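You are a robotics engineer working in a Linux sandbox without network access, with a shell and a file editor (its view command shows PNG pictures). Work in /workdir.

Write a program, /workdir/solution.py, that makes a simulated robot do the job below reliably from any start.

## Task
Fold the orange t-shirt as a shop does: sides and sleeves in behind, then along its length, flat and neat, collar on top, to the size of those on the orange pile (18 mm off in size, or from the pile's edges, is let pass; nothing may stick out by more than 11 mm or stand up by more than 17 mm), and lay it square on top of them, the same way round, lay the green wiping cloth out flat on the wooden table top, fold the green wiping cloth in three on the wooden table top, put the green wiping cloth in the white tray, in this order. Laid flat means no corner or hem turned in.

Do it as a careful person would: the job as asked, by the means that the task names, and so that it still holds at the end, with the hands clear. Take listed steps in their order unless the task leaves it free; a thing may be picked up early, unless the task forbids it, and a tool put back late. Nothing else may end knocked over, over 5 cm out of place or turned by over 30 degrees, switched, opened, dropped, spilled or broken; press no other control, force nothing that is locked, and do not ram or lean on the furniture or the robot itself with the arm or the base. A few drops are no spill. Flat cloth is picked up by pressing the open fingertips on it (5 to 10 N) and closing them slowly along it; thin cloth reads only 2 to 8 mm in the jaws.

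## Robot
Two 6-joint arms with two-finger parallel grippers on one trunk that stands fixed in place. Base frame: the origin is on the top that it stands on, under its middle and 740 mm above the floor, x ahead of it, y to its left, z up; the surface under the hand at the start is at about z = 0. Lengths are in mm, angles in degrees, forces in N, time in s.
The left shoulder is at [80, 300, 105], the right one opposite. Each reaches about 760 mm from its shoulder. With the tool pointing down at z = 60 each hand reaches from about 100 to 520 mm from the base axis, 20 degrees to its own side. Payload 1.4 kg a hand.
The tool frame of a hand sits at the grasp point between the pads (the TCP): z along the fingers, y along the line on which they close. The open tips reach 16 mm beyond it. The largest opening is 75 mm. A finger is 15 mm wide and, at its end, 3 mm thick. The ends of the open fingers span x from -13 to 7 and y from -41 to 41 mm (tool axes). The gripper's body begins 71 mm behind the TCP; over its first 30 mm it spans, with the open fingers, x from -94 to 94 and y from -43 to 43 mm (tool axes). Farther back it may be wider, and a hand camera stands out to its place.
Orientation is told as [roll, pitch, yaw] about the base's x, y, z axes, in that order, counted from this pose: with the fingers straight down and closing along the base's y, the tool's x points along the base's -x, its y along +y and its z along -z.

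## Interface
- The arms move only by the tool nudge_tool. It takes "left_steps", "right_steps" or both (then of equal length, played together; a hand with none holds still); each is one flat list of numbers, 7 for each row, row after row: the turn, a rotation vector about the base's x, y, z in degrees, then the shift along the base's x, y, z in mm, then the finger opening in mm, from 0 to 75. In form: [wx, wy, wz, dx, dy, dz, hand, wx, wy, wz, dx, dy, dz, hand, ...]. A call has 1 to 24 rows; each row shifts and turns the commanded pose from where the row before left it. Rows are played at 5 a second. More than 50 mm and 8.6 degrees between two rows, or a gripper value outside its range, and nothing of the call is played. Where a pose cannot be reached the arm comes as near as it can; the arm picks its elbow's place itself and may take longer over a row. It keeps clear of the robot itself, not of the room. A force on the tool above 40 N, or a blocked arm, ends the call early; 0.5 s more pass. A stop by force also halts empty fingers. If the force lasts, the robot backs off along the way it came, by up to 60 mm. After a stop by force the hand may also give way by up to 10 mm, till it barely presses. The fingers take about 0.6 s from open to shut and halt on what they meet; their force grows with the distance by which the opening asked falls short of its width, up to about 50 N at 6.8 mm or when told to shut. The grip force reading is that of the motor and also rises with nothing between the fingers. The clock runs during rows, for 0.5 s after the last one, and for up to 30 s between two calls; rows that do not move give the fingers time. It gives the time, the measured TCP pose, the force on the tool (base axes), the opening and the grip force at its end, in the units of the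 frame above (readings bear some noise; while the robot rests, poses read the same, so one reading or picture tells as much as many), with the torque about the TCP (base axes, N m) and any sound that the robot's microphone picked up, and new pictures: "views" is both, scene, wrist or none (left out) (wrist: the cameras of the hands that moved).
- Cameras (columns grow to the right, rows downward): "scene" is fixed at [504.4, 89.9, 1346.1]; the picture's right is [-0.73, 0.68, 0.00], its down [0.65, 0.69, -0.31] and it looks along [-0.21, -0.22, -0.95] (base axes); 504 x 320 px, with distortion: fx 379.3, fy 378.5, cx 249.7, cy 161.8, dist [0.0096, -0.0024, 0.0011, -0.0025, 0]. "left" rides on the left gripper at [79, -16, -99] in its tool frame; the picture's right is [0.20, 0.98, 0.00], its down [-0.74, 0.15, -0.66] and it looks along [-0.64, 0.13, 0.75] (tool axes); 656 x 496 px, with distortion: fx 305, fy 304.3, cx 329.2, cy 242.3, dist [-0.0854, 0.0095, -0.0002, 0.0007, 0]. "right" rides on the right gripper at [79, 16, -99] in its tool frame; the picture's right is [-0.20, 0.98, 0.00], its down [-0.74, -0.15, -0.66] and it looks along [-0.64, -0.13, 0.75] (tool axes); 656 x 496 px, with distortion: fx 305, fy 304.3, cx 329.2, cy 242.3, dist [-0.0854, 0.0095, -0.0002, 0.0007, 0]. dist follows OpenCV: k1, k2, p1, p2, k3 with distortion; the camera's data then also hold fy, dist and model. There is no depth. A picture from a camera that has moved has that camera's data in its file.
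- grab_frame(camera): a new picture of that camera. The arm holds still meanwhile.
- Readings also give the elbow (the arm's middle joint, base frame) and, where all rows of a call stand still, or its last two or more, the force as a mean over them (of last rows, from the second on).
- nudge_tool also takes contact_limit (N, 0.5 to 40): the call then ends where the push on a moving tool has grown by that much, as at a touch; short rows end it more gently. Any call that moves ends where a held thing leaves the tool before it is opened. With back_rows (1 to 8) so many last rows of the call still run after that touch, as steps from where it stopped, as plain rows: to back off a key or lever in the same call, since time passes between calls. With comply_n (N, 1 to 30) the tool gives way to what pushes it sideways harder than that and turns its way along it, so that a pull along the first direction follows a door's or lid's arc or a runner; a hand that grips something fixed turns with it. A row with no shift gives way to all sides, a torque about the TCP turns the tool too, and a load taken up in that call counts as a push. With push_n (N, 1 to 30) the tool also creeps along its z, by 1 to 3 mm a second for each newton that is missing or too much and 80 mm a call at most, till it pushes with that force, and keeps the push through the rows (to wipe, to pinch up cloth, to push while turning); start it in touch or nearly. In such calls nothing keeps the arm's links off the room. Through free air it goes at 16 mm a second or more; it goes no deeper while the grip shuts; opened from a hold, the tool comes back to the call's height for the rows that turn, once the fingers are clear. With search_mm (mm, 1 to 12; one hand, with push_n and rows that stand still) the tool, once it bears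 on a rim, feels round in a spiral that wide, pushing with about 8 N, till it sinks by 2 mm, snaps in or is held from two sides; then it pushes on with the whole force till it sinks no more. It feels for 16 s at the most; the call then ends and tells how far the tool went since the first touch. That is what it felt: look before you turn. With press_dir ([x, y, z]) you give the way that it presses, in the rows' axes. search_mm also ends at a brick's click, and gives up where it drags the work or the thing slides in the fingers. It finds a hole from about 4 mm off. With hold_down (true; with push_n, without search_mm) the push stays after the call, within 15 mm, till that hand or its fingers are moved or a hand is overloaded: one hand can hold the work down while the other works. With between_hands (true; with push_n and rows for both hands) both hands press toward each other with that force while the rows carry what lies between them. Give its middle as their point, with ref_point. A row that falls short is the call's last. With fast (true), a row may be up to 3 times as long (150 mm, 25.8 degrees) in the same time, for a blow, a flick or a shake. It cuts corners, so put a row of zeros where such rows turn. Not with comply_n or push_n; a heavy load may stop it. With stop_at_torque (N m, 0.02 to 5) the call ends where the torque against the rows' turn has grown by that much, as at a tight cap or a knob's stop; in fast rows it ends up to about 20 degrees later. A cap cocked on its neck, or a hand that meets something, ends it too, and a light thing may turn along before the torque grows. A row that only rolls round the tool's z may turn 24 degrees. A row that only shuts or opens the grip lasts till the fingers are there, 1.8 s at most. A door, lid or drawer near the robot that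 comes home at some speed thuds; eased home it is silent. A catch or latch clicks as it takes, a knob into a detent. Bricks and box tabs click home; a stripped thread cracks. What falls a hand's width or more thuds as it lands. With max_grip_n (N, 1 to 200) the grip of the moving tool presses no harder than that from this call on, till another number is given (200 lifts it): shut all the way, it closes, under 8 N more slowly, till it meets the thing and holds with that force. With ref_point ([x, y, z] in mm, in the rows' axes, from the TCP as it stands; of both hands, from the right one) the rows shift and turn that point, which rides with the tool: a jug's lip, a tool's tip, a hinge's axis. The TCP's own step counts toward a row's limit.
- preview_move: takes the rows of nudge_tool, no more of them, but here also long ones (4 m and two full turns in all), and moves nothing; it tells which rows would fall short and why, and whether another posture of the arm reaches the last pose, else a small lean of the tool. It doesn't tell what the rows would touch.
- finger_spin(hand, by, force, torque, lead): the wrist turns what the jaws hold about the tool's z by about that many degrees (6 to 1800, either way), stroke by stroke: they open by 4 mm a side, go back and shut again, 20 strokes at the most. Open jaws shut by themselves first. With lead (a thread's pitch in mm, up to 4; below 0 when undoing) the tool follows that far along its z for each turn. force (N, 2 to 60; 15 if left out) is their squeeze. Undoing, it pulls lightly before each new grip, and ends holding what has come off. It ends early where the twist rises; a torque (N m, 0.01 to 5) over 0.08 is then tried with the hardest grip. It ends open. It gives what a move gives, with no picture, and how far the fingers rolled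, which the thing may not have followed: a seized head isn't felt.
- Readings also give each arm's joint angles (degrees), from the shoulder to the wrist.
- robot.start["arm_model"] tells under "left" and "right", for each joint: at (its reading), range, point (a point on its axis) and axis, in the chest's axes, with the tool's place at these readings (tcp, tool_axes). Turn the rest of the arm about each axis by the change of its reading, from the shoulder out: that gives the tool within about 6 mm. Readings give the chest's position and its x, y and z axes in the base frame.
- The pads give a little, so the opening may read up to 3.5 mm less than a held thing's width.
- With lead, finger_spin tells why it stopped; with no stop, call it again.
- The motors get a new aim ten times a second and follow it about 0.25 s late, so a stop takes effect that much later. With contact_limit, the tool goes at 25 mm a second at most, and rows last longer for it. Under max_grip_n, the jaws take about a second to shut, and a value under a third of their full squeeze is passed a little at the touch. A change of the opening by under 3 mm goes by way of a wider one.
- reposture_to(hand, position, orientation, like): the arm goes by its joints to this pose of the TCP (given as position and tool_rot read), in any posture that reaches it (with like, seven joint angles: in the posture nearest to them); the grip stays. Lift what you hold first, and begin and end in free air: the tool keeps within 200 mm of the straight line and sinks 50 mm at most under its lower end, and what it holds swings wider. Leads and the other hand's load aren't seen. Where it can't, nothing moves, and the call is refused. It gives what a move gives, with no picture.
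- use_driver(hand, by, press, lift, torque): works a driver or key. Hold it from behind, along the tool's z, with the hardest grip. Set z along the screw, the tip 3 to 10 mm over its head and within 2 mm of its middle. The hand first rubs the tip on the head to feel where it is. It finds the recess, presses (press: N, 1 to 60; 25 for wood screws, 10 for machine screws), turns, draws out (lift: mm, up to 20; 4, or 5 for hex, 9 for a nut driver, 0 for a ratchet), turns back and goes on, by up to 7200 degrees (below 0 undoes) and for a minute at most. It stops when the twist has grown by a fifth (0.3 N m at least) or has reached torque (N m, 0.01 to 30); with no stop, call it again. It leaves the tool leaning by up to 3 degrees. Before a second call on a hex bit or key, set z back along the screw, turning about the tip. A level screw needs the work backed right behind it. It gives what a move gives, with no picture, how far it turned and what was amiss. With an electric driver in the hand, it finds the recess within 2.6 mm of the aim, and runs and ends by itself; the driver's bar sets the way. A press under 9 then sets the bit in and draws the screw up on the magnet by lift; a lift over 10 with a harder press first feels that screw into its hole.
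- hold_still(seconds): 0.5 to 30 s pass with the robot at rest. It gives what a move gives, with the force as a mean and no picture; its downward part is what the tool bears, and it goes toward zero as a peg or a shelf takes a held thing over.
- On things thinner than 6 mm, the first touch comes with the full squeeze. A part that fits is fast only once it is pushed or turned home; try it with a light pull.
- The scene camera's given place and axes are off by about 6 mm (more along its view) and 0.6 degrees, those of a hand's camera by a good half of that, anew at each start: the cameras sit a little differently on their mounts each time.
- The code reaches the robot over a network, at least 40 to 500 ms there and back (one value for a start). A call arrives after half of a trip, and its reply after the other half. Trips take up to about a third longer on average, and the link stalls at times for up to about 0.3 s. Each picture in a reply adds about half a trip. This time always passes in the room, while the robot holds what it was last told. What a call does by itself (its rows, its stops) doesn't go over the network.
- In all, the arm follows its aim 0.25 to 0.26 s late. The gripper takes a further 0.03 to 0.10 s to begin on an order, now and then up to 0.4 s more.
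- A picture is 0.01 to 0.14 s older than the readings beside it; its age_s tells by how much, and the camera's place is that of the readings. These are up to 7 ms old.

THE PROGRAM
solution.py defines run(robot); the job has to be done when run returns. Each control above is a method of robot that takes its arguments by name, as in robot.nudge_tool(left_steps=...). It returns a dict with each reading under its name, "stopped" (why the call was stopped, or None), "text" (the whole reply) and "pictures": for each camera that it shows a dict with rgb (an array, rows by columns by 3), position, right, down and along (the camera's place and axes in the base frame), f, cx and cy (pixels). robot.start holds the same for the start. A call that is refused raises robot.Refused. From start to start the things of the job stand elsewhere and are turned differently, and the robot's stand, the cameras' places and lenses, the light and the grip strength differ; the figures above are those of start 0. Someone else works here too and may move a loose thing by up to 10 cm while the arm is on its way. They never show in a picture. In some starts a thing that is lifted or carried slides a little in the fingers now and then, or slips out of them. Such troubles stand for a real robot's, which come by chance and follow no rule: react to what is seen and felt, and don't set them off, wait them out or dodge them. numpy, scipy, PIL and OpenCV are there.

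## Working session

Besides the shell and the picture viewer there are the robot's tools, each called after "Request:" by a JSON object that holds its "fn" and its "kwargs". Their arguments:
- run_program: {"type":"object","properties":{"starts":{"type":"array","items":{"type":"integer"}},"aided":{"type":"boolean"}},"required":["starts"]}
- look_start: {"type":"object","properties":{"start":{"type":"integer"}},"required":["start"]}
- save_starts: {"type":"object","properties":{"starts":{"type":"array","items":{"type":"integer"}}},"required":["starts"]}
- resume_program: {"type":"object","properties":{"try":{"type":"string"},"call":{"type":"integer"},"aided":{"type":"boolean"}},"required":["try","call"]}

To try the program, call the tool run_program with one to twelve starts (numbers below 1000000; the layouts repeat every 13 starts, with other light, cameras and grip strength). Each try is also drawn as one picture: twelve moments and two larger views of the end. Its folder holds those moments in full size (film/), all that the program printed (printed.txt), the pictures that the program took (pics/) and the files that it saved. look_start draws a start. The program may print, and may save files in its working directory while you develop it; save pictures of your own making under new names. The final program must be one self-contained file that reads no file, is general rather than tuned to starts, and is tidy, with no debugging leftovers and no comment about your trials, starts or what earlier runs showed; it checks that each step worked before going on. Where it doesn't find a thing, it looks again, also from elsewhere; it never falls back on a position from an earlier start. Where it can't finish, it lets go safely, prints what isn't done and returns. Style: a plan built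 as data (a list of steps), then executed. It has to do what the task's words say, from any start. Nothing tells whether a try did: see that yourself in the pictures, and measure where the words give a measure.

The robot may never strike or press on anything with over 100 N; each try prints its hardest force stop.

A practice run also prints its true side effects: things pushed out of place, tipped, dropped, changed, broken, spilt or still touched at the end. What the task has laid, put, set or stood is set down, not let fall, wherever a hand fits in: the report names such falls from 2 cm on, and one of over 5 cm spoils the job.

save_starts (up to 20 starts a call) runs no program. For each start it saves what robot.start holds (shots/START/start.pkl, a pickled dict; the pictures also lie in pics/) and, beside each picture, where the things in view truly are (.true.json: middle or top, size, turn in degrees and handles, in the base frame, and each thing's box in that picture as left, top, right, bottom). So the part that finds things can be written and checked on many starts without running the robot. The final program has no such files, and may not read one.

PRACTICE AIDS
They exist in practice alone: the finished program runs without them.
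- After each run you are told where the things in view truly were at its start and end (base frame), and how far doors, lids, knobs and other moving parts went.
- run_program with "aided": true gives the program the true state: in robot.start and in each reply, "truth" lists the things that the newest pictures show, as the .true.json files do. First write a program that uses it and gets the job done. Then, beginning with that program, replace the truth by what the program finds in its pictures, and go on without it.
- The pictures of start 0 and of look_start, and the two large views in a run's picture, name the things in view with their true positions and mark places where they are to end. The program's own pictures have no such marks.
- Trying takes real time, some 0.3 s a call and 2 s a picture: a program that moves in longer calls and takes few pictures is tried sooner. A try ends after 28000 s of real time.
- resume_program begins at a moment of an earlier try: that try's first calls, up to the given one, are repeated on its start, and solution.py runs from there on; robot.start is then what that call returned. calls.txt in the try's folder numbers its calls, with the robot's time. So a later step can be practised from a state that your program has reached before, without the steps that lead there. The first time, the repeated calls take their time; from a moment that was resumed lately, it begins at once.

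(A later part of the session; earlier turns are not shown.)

View /workdir/v/a.png

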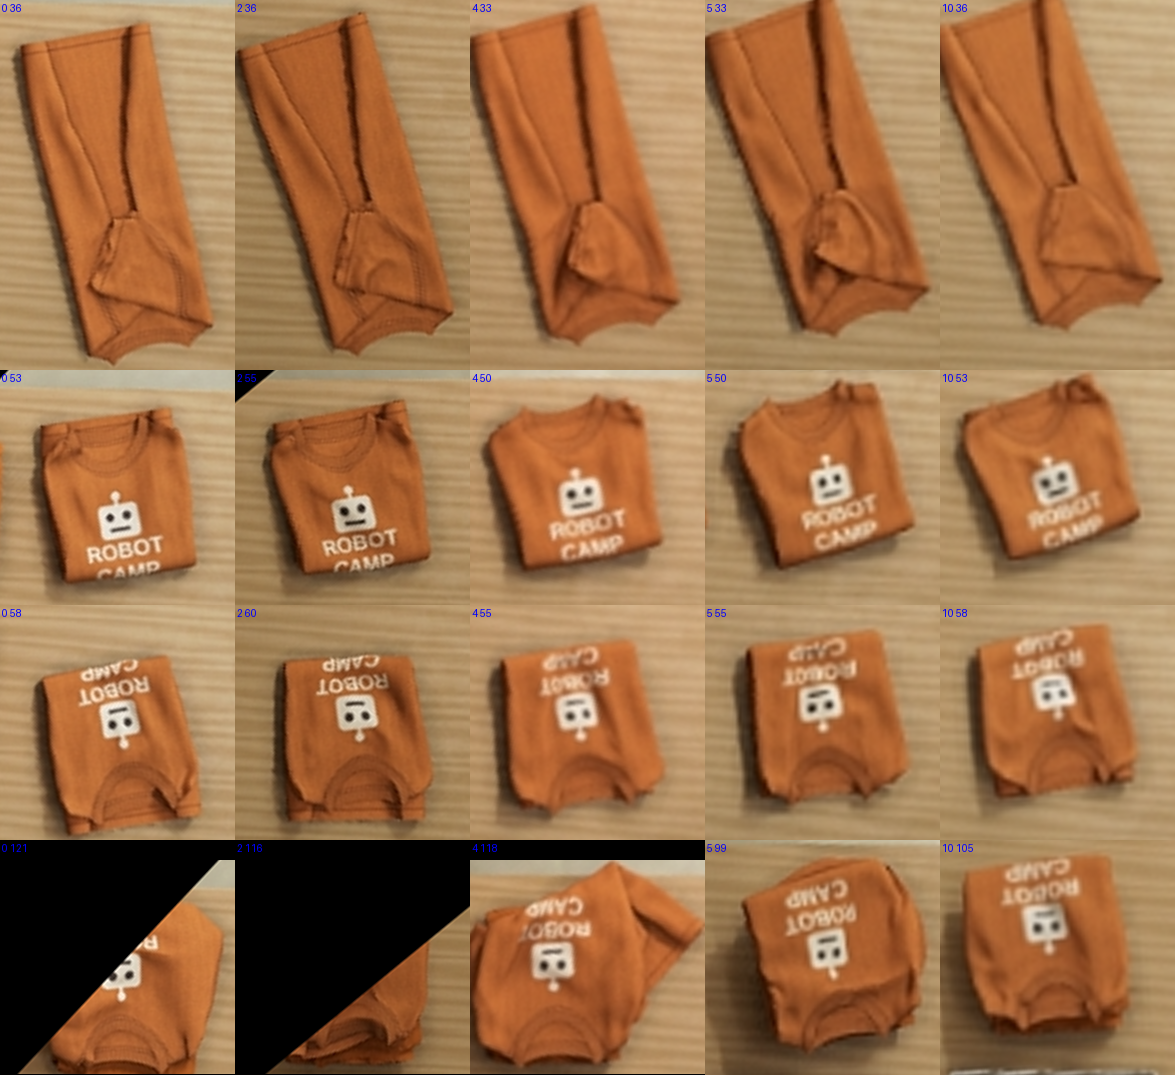

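```bash
cd /workdir && wc -l src/*.py && cat src/c_rig.py src/e_hand.py
```

```text
   165 src/a_kin.py
    61 src/b_cam.py
   237 src/c_rig.py
   320 src/d_see.py
   112 src/dev.py
    21 src/e10.py
    24 src/e11.py
    74 src/e12.py
    15 src/e13.py
    15 src/e14.py
    16 src/e15.py
    56 src/e2.py
    40 src/e3.py
    40 src/e4.py
    69 src/e5.py
    47 src/e6.py
    12 src/e7.py
    67 src/e8.py
    15 src/e9.py
   380 src/e_hand.py
   266 src/f_shirt.py
   347 src/g_green.py
    64 src/h_plan.py
    90 src/x1.py
   101 src/x2.py
  2654 total


# ------------------------------------------------------------------ motion

HULL = np.array([(x, y, z) for x in (-86, -40, 6) for y in (-48, 0, 48) for z in (-71, -101)]
                + [(x, y, z) for x in (60, 96) for y in (-36, 0, 36) for z in (-82, -120)], float)


class Pose:
    def __init__(self, tip, tool, opening=None):
        self.tip, self.tool, self.opening = np.array(tip, float), np.array(tool, float), opening

    @property
    def tcp(self):
        return self.tip - self.tool @ TIP

    def shifted(self, by, opening=None):
        return Pose(self.tip + by, self.tool, self.opening if opening is None else opening)

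    def toward(self, other, share):
        spin = Rotation.from_rotvec(turn_between(self.tool, other.tool) * share, degrees=True).as_matrix()
        return Pose(self.tip + (other.tip - self.tip) * share, spin @ self.tool,
                    self.opening + (other.opening - self.opening) * share)


class Offsets:
    """How far the scene camera's map lies from each hand's readings, learnt from the hand cameras.

    A Gaussian process: both hands share the scene camera's error, and each adds its own.
    """

    MIDDLE = np.array([400.0, -200.0])

    def __init__(self):
        self.samples = []

    def add(self, side, xy, shift):
        self.samples.append((side, np.array(xy), np.array(shift)))

    def covariance(self, side_a, a, side_b, b):
        linear = 0.018 ** 2 * ((a - self.MIDDLE) @ (b - self.MIDDLE))
        own = 5 ** 2 + linear + 3 ** 2 * math.exp(-np.sum((a - b) ** 2) / (2 * 150 ** 2))
        return 12 ** 2 + linear + (side_a == side_b) * own

    def at(self, side, xy):
        """The shift from reading to map there, and how unsure it is."""
        if not self.samples:
            return np.zeros(2), 18.0
        xy = np.array(xy[:2], float)
        known = np.array([[self.covariance(*a[:2], *b[:2]) for b in self.samples] for a in self.samples])
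        link = np.array([self.covariance(side, xy, *a[:2]) for a in self.samples])
        weights = np.linalg.solve(known + 9 * np.eye(len(link)), link)
        doubt = max(self.covariance(side, xy, side, xy) - weights @ link, 0)
        return weights @ np.array([a[2] for a in self.samples]), math.sqrt(doubt + 25)

    def to_arm(self, side, xy):
        return np.array(xy[:2]) - self.at(side, xy)[0]


PARKED = {"left": 0.0, "right": -85.0}
PARKED_AHEAD = {"left": 0.0, "right": 35.0}
PARKED_RIGHT = {"left": -70.0, "right": -85.0}
LOOKOUTS = (("left", (400, 200)), ("right", (420, -230)), ("right", (230, -540)))


class Rig:
    """Both arms: keeps the commanded poses and turns paths into rows."""

    def __init__(self, robot):
        self.robot, self.reply = robot, dict(robot.start)
        self.arms = {side: Arm(side, robot.start) for side in SIDES}
        self.aim = {side: self.read(side) for side in SIDES}
        self.adrift = set()
        self.offsets = Offsets()
        self.obstacles = {}
        self.scene = None
        self.mounts = {side: [] for side in SIDES}
        for side in SIDES:
            self.calibrate(side, Picture(robot.start["pictures"][side]))

    def read(self, side):
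        tool = Rotation.from_euler("xyz", self.reply[side + "_tool_rot"], degrees=True).as_matrix() @ FINGERS_DOWN
        tip = np.array(self.reply[side + "_position"]) + tool @ TIP
        return Pose(tip, tool, float(np.clip(self.reply[side + "_grip_width"], 0, 75)))

    def rows_along(self, paths, speed, grip_speed):
        """One pose a row for each hand; the hands pass their waypoints together."""
        def between(starts, goals, shift, spin, opening):
            count = max(max(np.linalg.norm(goal.tcp - starts[side].tcp) / shift, abs(goal.opening - starts[side].opening) / opening,
                            np.linalg.norm(turn_between(starts[side].tool, goal.tool)) / spin, 1) for side, goal in goals.items())
            count = math.ceil(count - 1e-6)
            return [{side: starts[side].toward(goal, (n + 1) / count) for side, goal in goals.items()} for n in range(count)]

        last = {side: self.aim[side] for side in paths}
        rows = [last]
        for k in range(max(map(len, paths.values()))):
            goals = {side: path[min(k, len(path) - 1)] for side, path in paths.items()}
            goals = {side: Pose(goal.tip, goal.tool, last[side].opening if goal.opening is None else goal.opening)
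                     for side, goal in goals.items()}
            for row in between(last, goals, min(speed / 5, 120), np.clip(speed / 25, 8, 20), grip_speed / 5):
                reached = {side: Pose(*self.arms[side].nearest(pose.tip, pose.tool), pose.opening) for side, pose in row.items()}
                rows += between(rows[-1], reached, 145, 25, 80)
            last = goals
        return {side: [row[side] for row in rows[1:]] for side in paths}

    def move(self, paths, speed=200.0, grip_speed=150.0, **options):
        """Plays the waypoints of one hand or both. Tells why it stopped early, else None."""
        rows, self.scene = self.rows_along(paths, speed, grip_speed), None
        count = len(next(iter(rows.values())))
        for first in range(0, count, 24):
            steps = {}
            for side in rows:
                poses = [self.aim[side]] + rows[side][first:first + 24]
                steps[side + "_steps"] = [[*turn_between(a.tool, b.tool), *(b.tcp - a.tcp), min(max(b.opening, 0), 75)]
                                          for a, b in zip(poses, poses[1:])]
                self.aim[side] = poses[-1]
            table = np.vstack(list(steps.values()))
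            extra = dict(options)
            if np.linalg.norm(table[:, :3], axis=1).max() > 8.5 or np.linalg.norm(table[:, 3:6], axis=1).max() > 49.5:
                extra["fast"] = True
            self.reply = self.robot.nudge_tool(**{k: [float(v) for row in t for v in row] for k, t in steps.items()}, **extra)
            short = [line for line in self.reply["text"].splitlines() if "out of reach" in line]
            if self.reply["stopped"] or short:
                for side in rows:
                    here = self.read(side)
                    self.aim[side] = Pose(here.tip, here.tool, self.aim[side].opening)
                self.adrift |= set(rows)
                return self.reply["stopped"] or short[0]
        return None

    def pose(self, side, xy, z, heading=None, opening=None, lean=0.0, roll=0.0):
        """A pose with the fingers as steep as the arm allows, but leaning by at least `lean`."""
        arm, tip = self.arms[side], at_height(xy, z)
        heading = arm.outward(tip) if heading is None else heading
        return Pose(tip, tool_axes(heading, arm.easy_lean(tip, heading, roll, lean), roll), opening)

    def headroom(self, side, pose):
        """How far the gripper's body and camera are above the table and the obstacles, which are blocks with their heights."""
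        hull = pose.tcp + HULL @ pose.tool.T
        xy, floor = hull[:, :2] + self.offsets.at(side, pose.tip)[0], np.zeros(len(hull))
        for block, top in self.obstacles.items():
            gap = (np.abs(block.frame.local(xy)) - [block.length / 2, block.width / 2]).max(axis=1)
            floor = np.maximum(floor, top - 2.5 * np.maximum(gap - 6, 0))
        return (hull[:, 2] - floor).min()

    def tilted(self, side, xy, z, tool, opening=None):
        """A pose with the given axes, tilted as far as its reach demands and raised as far as obstacles do."""
        tip = at_height(xy, z)
        for share in (0.7, 1.0):
            pose = Pose(tip, self.arms[side].eased(tip, tool), opening)
            tip = tip + share * max(14 - self.headroom(side, pose), 0) * UP
        return Pose(tip, pose.tool, opening)

    def contact(self, side, xy):
        """What the tip's height reads when it touches the table; the arm sags as it stretches."""
        return 2 + 6 * (np.linalg.norm(np.asarray(xy)[:2] - self.arms[side].base[:2]) / 600) ** 2

    def droop(self, pose):
        """How a leaning hand hangs in the play of its joints, unseen by the readings: a turn in the tool's axes."""
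        pull = np.cross(pose.tool[:, 2], -UP)
        return pose.tool.T @ unit(pull) * 3.5 * math.tanh(np.linalg.norm(pull) / 0.25)

    def pressing(self, side, pose, newtons, sideways=(0, 0)):
        return Pose(*self.arms[side].pushing(pose.tip, pose.tool, at_height(sideways, -newtons)), pose.opening)

    def by_joints(self, side, start, goal, count):
        """Waypoints from one pose to another, straight in the joints, which keeps them within reach."""
        arm = self.arms[side]
        q0, q1 = arm.solve(start.tip, start.tool)[0], arm.solve(goal.tip, goal.tool)[0]
        return [Pose(*arm.frames(q0 + (q1 - q0) * (k + 1) / count)[2:], goal.opening) for k in range(count)]

    def travel(self, goals, **options):
        """Free moves from poses above the work to others."""
        count = 1
        for side, goal in goals.items():
            arm, start = self.arms[side], self.aim[side]
            swing = np.abs(arm.solve(goal.tip, goal.tool)[0] - arm.solve(start.tip, start.tool)[0]).max()
            count = max(count, math.ceil(np.linalg.norm(goal.tip - start.tip) / 80), math.ceil(swing / 16))
        paths = {side: self.by_joints(side, self.aim[side], goal, count) for side, goal in goals.items()}
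        return self.move(paths, speed=600, grip_speed=400, **options)

    def park(self, headings=PARKED):
        """Draws the arms back from the table's middle, out of the scene camera's way."""
        goals = {side: self.pose(side, self.arms[side].base[:2] + 200 * along(heading), 200) for side, heading in headings.items()}
        goals = {side: goal for side, goal in goals.items() if np.linalg.norm(goal.tip - self.aim[side].tip) > 1}
        if goals:
            self.travel(goals)
        for side in self.adrift & set(goals):
            goal = goals[side]
            joints = np.insert(self.arms[side].solve(goal.tip, goal.tool)[0], 2, 0.0)
            angles = Rotation.from_matrix(goal.tool @ FINGERS_DOWN).as_euler("xyz", degrees=True)
            self.reply = self.robot.reposture_to(hand=side, position=goal.tcp.tolist(), orientation=angles.tolist(),
                                                 like=joints.tolist())
            self.aim[side] = Pose(goal.tip, goal.tool, self.aim[side].opening)
            self.adrift.discard(side)

    def skeleton(self, side, pose):
        """Points along an arm's middle line, and on to its hand camera."""
        arm = self.arms[side]
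        joints, axes, _, _ = arm.frames(arm.solve(pose.tip, pose.tool)[0])
        motor = joints[4] - 45 * axes[4] * arm.mirror[1, 1]
        chain = [*joints[1:5], motor, joints[4], pose.tip - 70 * pose.tool[:, 2], pose.tcp + pose.tool @ [55, 0, -100]]
        return np.vstack([np.linspace(a, b, 6) for a, b in zip(chain, chain[1:])])

    def calibrate(self, side, picture):
        """Corrects a hand camera's place by what its pictures so far show of the open fingers."""
        hand, errors = self.read(side), self.mounts[side]
        error = picture.mount_error(hand) if hand.opening > 20 and len(errors) < 9 else None
        if error is not None:
            errors.append(error)
        if errors:
            picture.position = picture.position + hand.tool @ np.median(errors, axis=0)

    def look(self, name):
        """A camera's picture; that of the scene is kept till an arm moves."""
        if name == "scene" and self.scene:
            return self.scene
        picture = Picture(self.robot.grab_frame(camera=name)["pictures"][name])
        if name in SIDES:
            self.calibrate(name, picture)
            picture.hide_gripper(self.read(name))
        else:
            self.scene = picture
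            for side in SIDES:
                picture.hide_arm(self.skeleton(side, self.read(side)))
            report(self, picture)  #dev
        return picture

    def views(self, parking):
        """Pictures of the table: from the scene camera with the arms here and there, then from the hands held high."""
        for headings in [parking] + [other for other in (PARKED, PARKED_AHEAD, PARKED_RIGHT) if other is not parking]:
            self.park(headings)
            yield self.look("scene")
        for side, xy in LOOKOUTS:
            self.park()
            self.travel({side: self.pose(side, xy, 300, lean=30)})
            yield self.look(side)


# ---------------------------------------------------------------- handling

HOVER = 42.0
HELD = 0.6
HANDED = {"left": 1, "right": -1}
FREE_TABLE = np.array([380.0, -230.0])
G = {}  #dev


class Setback(Exception):
    """A step did not work out; it may be tried again."""


def check(condition, otherwise):
    if not condition:
        raise Setback(otherwise)


def ease(t):
    return (1 - math.cos(math.pi * t)) / 2


def seek(rig, finder, what, parking=PARKED):
    """What `finder` makes of the first view in which it finds the thing."""
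    for picture in rig.views(parking):
        found = finder(picture)
        if found is not None:
            return found
        log("not found", what)  #dev
    raise Setback(what + " is not in sight")


def edge_near(points, xy, normal):
    """The point next to xy on the edge that faces `normal`; None if the points show no edge there."""
    frame = Frame(xy, normal)
    local = frame.local(points)
    near = local[(np.abs(local[:, 1]) < 14) & (np.abs(local[:, 0]) < 30), 0]
    return frame.place(np.median(near), 0) if len(near) >= 5 else None


class Touch(NamedTuple):
    """How to pinch a kind of cloth.

    The outer finger starts `outside` the edge. The hand rolls, by up to `scoop` degrees, so that the inner finger is `thickness`
    above the outer one; it starts lower than that by `pin`. It presses down with `force`, and inward with `lead` against the
    outer finger's friction. A good hold reads `least` or more.
    """

    outside: float
    thickness: float
    scoop: float
    pin: float = 0.0
    force: float = 6.0
    lead: float = 0.0
    least: float = HELD


class Grip:
    """A pinch: the inner finger rests `bite` inside an edge point, and the outer one comes to it against `normal`."""

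    def __init__(self, edge, normal, bite, heading, touch):
        self.edge, self.normal, self.bite, self.heading, self.touch = np.array(edge), normal, bite, heading, touch
        self.planned, self.view, self.within = self.edge, np.zeros(2), 260.0
        self.pose = self.shift = None

    @property
< truncated lines 333-376 >
... self.back) * self.ahead


class TipGrip(Grip):
    """A grip on a tip that points toward `pointing`: the inner finger rests as near it as leaves `margin` of cloth all round."""

    def __init__(self, patch, xy, pointing, normal, heading, touch, margin):
        super().__init__(xy, normal, 0.0, heading, touch)
        self.tip, self.pointing, self.margin = xy, pointing, margin
        self.edge = self.place_on(patch)

    def deepen(self):
        self.margin += 3

    def place_on(self, patch):
        near = patch.points[np.linalg.norm(patch.points - self.tip + 20 * along(self.pointing), axis=1) < 55]
        if len(near) < 30:
            return None
        depth = -patch.distance(near)
        near = near[depth >= min(self.margin, depth.max() - 1)]
        reach = near @ along(self.pointing) - 0.3 * np.abs((near - self.tip) @ along(self.pointing + 90))
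        spot, steps = near[reach > reach.max() - 1.5].mean(axis=0), np.arange(12.0, 61)
        self.bite = steps[np.argmax((patch.distance(spot + np.outer(steps, along(self.normal))) > 0) | (steps == 60))]
        return spot + self.bite * along(self.normal)

    def locate(self, sighting, patch):
        seen = sighting.close_up(patch, self.tip)
        return seen and self.place_on(seen)


def sight(rig, side, colour):
    hand = rig.read(side)
    return Sighting(rig.look(side), colour, hand, *rig.offsets.at(side, hand.tip), 0.6 * rig.contact(side, hand.tip), rig.droop(hand))


def learn(rig, side, sighting):
    """Keeps what a sighting tells of the map, unless it fits badly or is so far off that the thing must have moved."""
    expected, doubt = rig.offsets.at(side, sighting.pivot)
    log("reg", side, sighting.pivot, "pred", expected, round(doubt), sighting.error, round(sighting.fit, 2))  #dev
    if sighting.fit > 0.6 and np.linalg.norm(sighting.shift - expected) < 3 * doubt:
        rig.offsets.add(side, sighting.pivot[:2] + sighting.shift, sighting.shift)


def carry(rig, paths, **options):
    """Moves hands that hold cloth, and makes sure that they still do."""
    stop = rig.move(paths, **options)
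    show(rig, "carry", paths)  #dev
    check(stop is None, stop)
    check(all(rig.read(side).opening > HELD for side in paths), "the cloth slipped from the fingers")


def settle(rig, goals, speed=80.0):
    """Corrects the hands once for what their readings lag behind the goals."""
    lag = {side: np.clip(rig.read(side).tip - goal.tip, -15, 15) * [1, 1, 0] for side, goal in goals.items()}
    if max(np.linalg.norm(v) for v in lag.values()) > 3:
        rig.move({side: [rig.aim[side].shifted(-lag[side])] for side in goals}, speed=speed)
        show(rig, "settled", goals)  #dev


def pinching_tilt(rig, side, grip):
    """The least lean and roll with which a hand reaches a grip, and their margin. For thin cloth it does not roll."""
    arm, xy = rig.arms[side], rig.offsets.to_arm(side, grip.jaws)
    rolls = range(0, 46, 5) if grip.touch.scoop >= 10 else [0]
    best, most = None, -math.inf
    for lean, roll in sorted(((lean, roll) for lean in range(0, 52, 3) for roll in rolls), key=lambda tilt: math.hypot(*tilt)):
        tool, shut = (rolled(grip, lean, angle) for angle in (roll - 4 * (grip.touch.pin > 0), max(roll, grip.touch.scoop)))
        room = min(min(margin, 119 - abs(q[5])) for q, margin in (arm.solve(at_height(xy, HOVER + 8), tool), arm.solve(at_height(xy, 5), shut)))
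        if room > most:
            room = min(room, rig.headroom(side, Pose(at_height(xy, 0), shut)) - 3)
        if room > most:
            best, most = (lean, roll), room
        if most > 5:
            break
    return best, most


def rolled(grip, lean, roll):
    """The hand's axes for a grip, rolled so that the inner finger rises."""
    return tool_axes(grip.heading, lean, -np.sign(along(grip.heading + 90) @ along(grip.normal)) * roll)


def pinch(rig, patch, grips, sure=True):
    """Takes hold of a cloth with one hand or both; a hand that catches too little tries again, deeper and rolled otherwise."""
    for thicker in (-1.5, 3, -1.5, None):
        close_on(rig, patch, grips, sure)
        grips = {side: grip for side, grip in grips.items() if rig.read(side).opening < (grip.touch.least if thicker else HELD)}
        if not grips:
            return
        log("MISS", list(grips))  #dev
        let_go(rig, {side: grip.normal for side, grip in grips.items()}, 22, 8)
        for grip in grips.values():
            grip.deepen()
            grip.touch = grip.touch._replace(thickness=grip.touch.thickness + (thicker or 0))
    raise Setback("the fingers shut on nothing")


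def close_on(rig, patch, grips, sure):
    """Looks at each grip's place from close by, presses and shuts the fingers there, and leaves that pose in the grip."""
    for side, grip in grips.items():
        grip.shift = rig.offsets.at(side, grip.jaws)[0]
        shuffle(grip, patch)  #dev
    tilts = {side: pinching_tilt(rig, side, grip)[0] for side, grip in grips.items()}

    def pose(side, share=0.0, height=0.0):
        grip, (lean, least) = grips[side], tilts[side]
        opening, rise = grip.span * (1 - share), grip.touch.thickness - grip.touch.pin * max(1 - share / 0.45, 0)
        roll = min(math.degrees(math.asin(np.clip(rise / max(opening, 1), -0.15, 1))), grip.touch.scoop)
        tool = rolled(grip, lean, max(roll, least) if least else roll)
        xy = grip.jaws - grip.shift + opening / 2 * np.linalg.norm(tool[:2, 1]) * along(grip.normal)
        return Pose(at_height(xy, rig.contact(side, xy) + height + abs(tool[2, 1]) * opening / 2), tool, opening)

    def pressed(side, share, effort=1.0):
        grip = grips[side]
        lead = -grip.touch.lead * min(4 * share, 1) * along(grip.normal)
        return rig.pressing(side, pose(side, share).shifted(-lag[side]), effort * grip.touch.force, lead)

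    stop = rig.travel({side: pose(side, 0, HOVER).shifted(at_height(grip.view, 0)) for side, grip in grips.items()})
    show(rig, "above", grips)  #dev
    check(stop is None, stop)
    for side, grip in grips.items():
        sighting = sight(rig, side, patch.colour)
        align(patch, [sighting], grip.within)
        if sure:
            learn(rig, side, sighting)
        edge = grip.locate(sighting, patch)
        log("edge", side, type(grip).__name__, grip.edge, edge, "bite", grip.bite, "head", round(grip.heading), "tilt", tilts[side], "normal", round(grip.normal), "fit", round(sighting.fit, 2), sighting.error, getattr(grip, "kind", ""))  #dev
        check(edge is not None or sighting.fit > 0.6, "the cloth is not where it was seen")
        grip.edge, grip.shift = grip.edge if edge is None else edge, sighting.shift
    rig.move({side: [pose(side, 0, 28), pose(side, 0, 14)] for side in grips})
    lag = {side: np.clip(rig.read(side).tip - rig.aim[side].tip, -12, 12) * [1, 1, 0] for side in grips}
    shares = {side: np.linspace(0, 1, math.ceil(grip.span / 5) + 1)[1:] for side, grip in grips.items()}
    for _ in range(2):
        stop = rig.move({side: [pressed(side, 0, effort) for effort in (0, 0.15, 0.45, 0.8)] for side in grips})
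        show(rig, "press", grips); [wrist(rig, s, "press") for s in grips if SEE]  #dev
        stop = stop or rig.move({side: [pressed(side, share) for share in shares[side]] for side in grips}, speed=400)
        show(rig, "shut", grips); [wrist(rig, s, "shut") for s in grips if SEE]  #dev
        if stop is None:
            break
        rig.move({side: [pose(side, 0, 14).shifted(-lag[side])] for side in grips})
    for side, grip in grips.items():
        grip.pose = pose(side, 1)
    rig.move({side: [grip.pose.shifted(8 * UP)] for side, grip in grips.items()})
    show(rig, "held", grips)  #dev


def let_go(rig, ways, opening=22.0, slide=30.0):
    """Opens each hand, its lower finger staying put, and draws it away: first level toward the heading given, then up."""
    def path(side):
        start, way = rig.aim[side], at_height(along(ways[side]), 0)
        rise = abs(start.tool[2, 1]) * opening / 2
        return [start.shifted(way + rise * UP, opening), start.shifted(slide * way + (rise + 2) * UP, opening),
                start.shifted((slide + 6) * way + 55 * UP, opening)]

    if rig.move({side: path(side) for side in ways}, grip_speed=60, speed=120):
        rig.move({side: path(side) for side in ways}, grip_speed=60, speed=120)
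    show(rig, "free", ways)  #dev


def put_down(rig):
    """Lowers whatever the hands hold to the free part of the table, lets go, and raises the hands."""
    shut = [side for side in SIDES if rig.aim[side].opening < 5]
    holding = [side for side in shut if rig.read(side).opening > HELD]
    if holding:
        middle = np.mean([rig.aim[side].tip for side in shut], axis=0)
        way = FREE_TABLE - middle[:2] if middle[1] > -60 else np.zeros(2)
        if way.any():
            for shift in (0 * way, way):
                rig.move({side: [rig.tilted(side, rig.aim[side].tip[:2] + shift, 340, rig.aim[side].tool)] for side in shut})
        rig.move({side: [rig.tilted(side, rig.aim[side].tip[:2], 20, rig.aim[side].tool)] for side in holding})
        let_go(rig, {side: 90 * HANDED[side] for side in holding})
    low = [side for side in SIDES if rig.aim[side].tip[2] < 120]
    if low:
        rig.move({side: [rig.tilted(side, rig.aim[side].tip[:2], 125, rig.aim[side].tool, 22)] for side in low})


def slide(rig, side, stations, speed):
    """Presses shut fingertips on a cloth and draws it over the table, through stations of a map point and a heading."""
    spots = [(rig.offsets.to_arm(side, xy), heading) for xy, heading in stations]
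    poses = [rig.tilted(side, xy, rig.contact(side, xy), tool_axes(heading), 0) for xy, heading in spots]
    stop = rig.travel({side: poses[0].shifted(55 * UP)})
    stop = stop or rig.move({side: [poses[0]] + [rig.pressing(side, pose, 5.0) for pose in poses] + [poses[-1].shifted(55 * UP)]}, speed=speed)
    show(rig, "slid", [side])  #dev
    check(stop is None, stop)


def held_tool(side, heading, spin=0.0, tilt=0.0):
    """A hand on a side edge, turned about the upright by `spin` and leaning outward by `tilt`."""
    return turn(at_height(along(heading), 0), -HANDED[side] * tilt) @ tool_axes(heading + spin)


def pitched(tool, heading, degrees):
    """The axes with the fingertips swung toward a heading."""
    return turn(at_height(along(heading + 90), 0), -degrees) @ tool


class Berth:
    """Where a folded cloth is to lie: on a block at the height `top`. The grippers' bodies keep above the height `rim`."""

    def __init__(self, block, top, rim):
        self.block, self.top, self.rim, self.shifts = block, top, rim, {}

    def pose(self, rig, side, u, v, z, tool):
        """A pose whose place and axes are given in the block's frame."""
        xy, tool = self.block.frame.place(u, v), turn(UP, self.block.frame.heading) @ tool
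        shift = rig.offsets.at(side, xy)[0] + self.shifts.get(side, 0)
        return rig.tilted(side, xy - shift, self.top + z + rig.contact(side, xy), tool, 0)

    def survey(self, rig, u, vs):
        """Each hand looks at a corner of the block from just above it."""
        high, low = ({side: self.pose(rig, side, u, v, z, tool_axes(0)).shifted(0, 60) for side, v in zip(SIDES, vs)}
                     for z in (90, self.rim - self.top + 18))
        stop = rig.travel(high) or rig.move({side: [pose] for side, pose in low.items()})
        show(rig, "survey")  #dev
        check(stop is None, stop)
        sightings = {side: sight(rig, side, self.block.colour) for side in SIDES}
        rig.move({side: [pose] for side, pose in high.items()}, speed=400)
        for side, sighting in sightings.items():
            align(self.block, [sighting], 160, np.full(3, 1e-3))
            self.shifts[side] = sighting.shift - rig.offsets.at(side, sighting.pivot)[0]
            log("block", side, self.block.pose, "gp", rig.offsets.at(side, sighting.pivot)[0], sighting.error, round(sighting.fit, 2), [(t["centre"], t["yaw"]) for t in rig.reply.get("truth", []) if t["name"].startswith(("folded", "white"))])  #dev
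        good = [side for side, sighting in sightings.items() if sighting.fit > 0.5]
        check(good, "the place for the cloth is not where it was seen")
        self.shifts = {side: self.shifts[side if side in good else good[0]] for side in SIDES}


def hand_over(rig, grips, frame, length, berth, drag, drop, pitch=0.0, tension=6.0):
    """Lifts a folded cloth by its near end till it hangs, sets its far end on the berth and draws it out from there."""
    local = {side: frame.local(grip.jaws + grip.planned - grip.edge) + [0, tension * HANDED[side]] for side, grip in grips.items()}
    tools = {side: turn(UP, -frame.heading) @ grip.pose.tool for side, grip in grips.items()}
    hang = length / 2 - np.mean([at[0] for at in local.values()])
    log("jaws", local, "hang", round(hang))  #dev

    def lifted(side, share, z):
        start = grips[side].pose
        xy = start.tip[:2] + [0.6 * hang * share ** 2, tension * HANDED[side]] @ frame.axes
        return rig.tilted(side, xy, z, pitched(start.tool, frame.heading, -pitch * min(1.5 * share, 1)), 0)

    def laid(side, ahead, z):
        return berth.pose(rig, side, local[side][0] + ahead, local[side][1], z, pitched(tools[side], 0, -pitch * min(z / 90, 1)))

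    def reached(pose):
        return rig.arms["right"].solve(pose.tip, pose.tool)[1] > 4

    carry(rig, {side: [lifted(side, share, 15 + share * hang) for share in (0.12, 0.3, 0.5, 0.75, 1)]
                + [lifted(side, 1, berth.rim + hang + 25)] for side in grips}, speed=170)
    snap(rig, "hang"); [wrist(rig, s, "hang") for s in grips if SEE]  #dev
    rig.obstacles[berth.block] = berth.rim
    while drag > -20 and not reached(laid("right", hang + drag, hang + 10)):
        drag -= 4
    log("drag", drag)  #dev
    carry(rig, {side: [laid(side, hang + drag - 8, hang + berth.rim - berth.top + 20), laid(side, hang + drag, hang + 10)]
                for side in grips}, speed=170)
    snap(rig, "over", z=berth.top) if SEE else None; [wrist(rig, s, "hang") for s in grips if SEE]  #dev
    path = [*np.linspace((hang + min(drag - 18, -4), hang - 14), (40, drop + 20), 7), (14, drop + 5), (0, drop)]
    carry(rig, {side: [laid(side, ahead, z) for ahead, z in path] for side in grips}, speed=130)
    settle(rig, {side: laid(side, 0, drop) for side in grips})
    snap(rig, "laid", z=berth.top); [wrist(rig, s, "laid") for s in grips if SEE]  #dev


def pat(rig, side, poses, force=7.0):
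    """Presses the fingertips down at each of the poses in turn."""
    stop = rig.travel({side: poses[0].shifted(50 * UP)})
    path = []
    for pose in poses:
        path += [pose.shifted(40 * UP), pose.shifted(10 * UP), pose] + [rig.pressing(side, pose, force * share) for share in (0.3, 0.7, 1, 1)]
        path += [pose.shifted(40 * UP)]
    stop = stop or rig.move({side: path}, speed=300)
    show(rig, "patted", [side])  #dev
    check(stop is None, stop)
```

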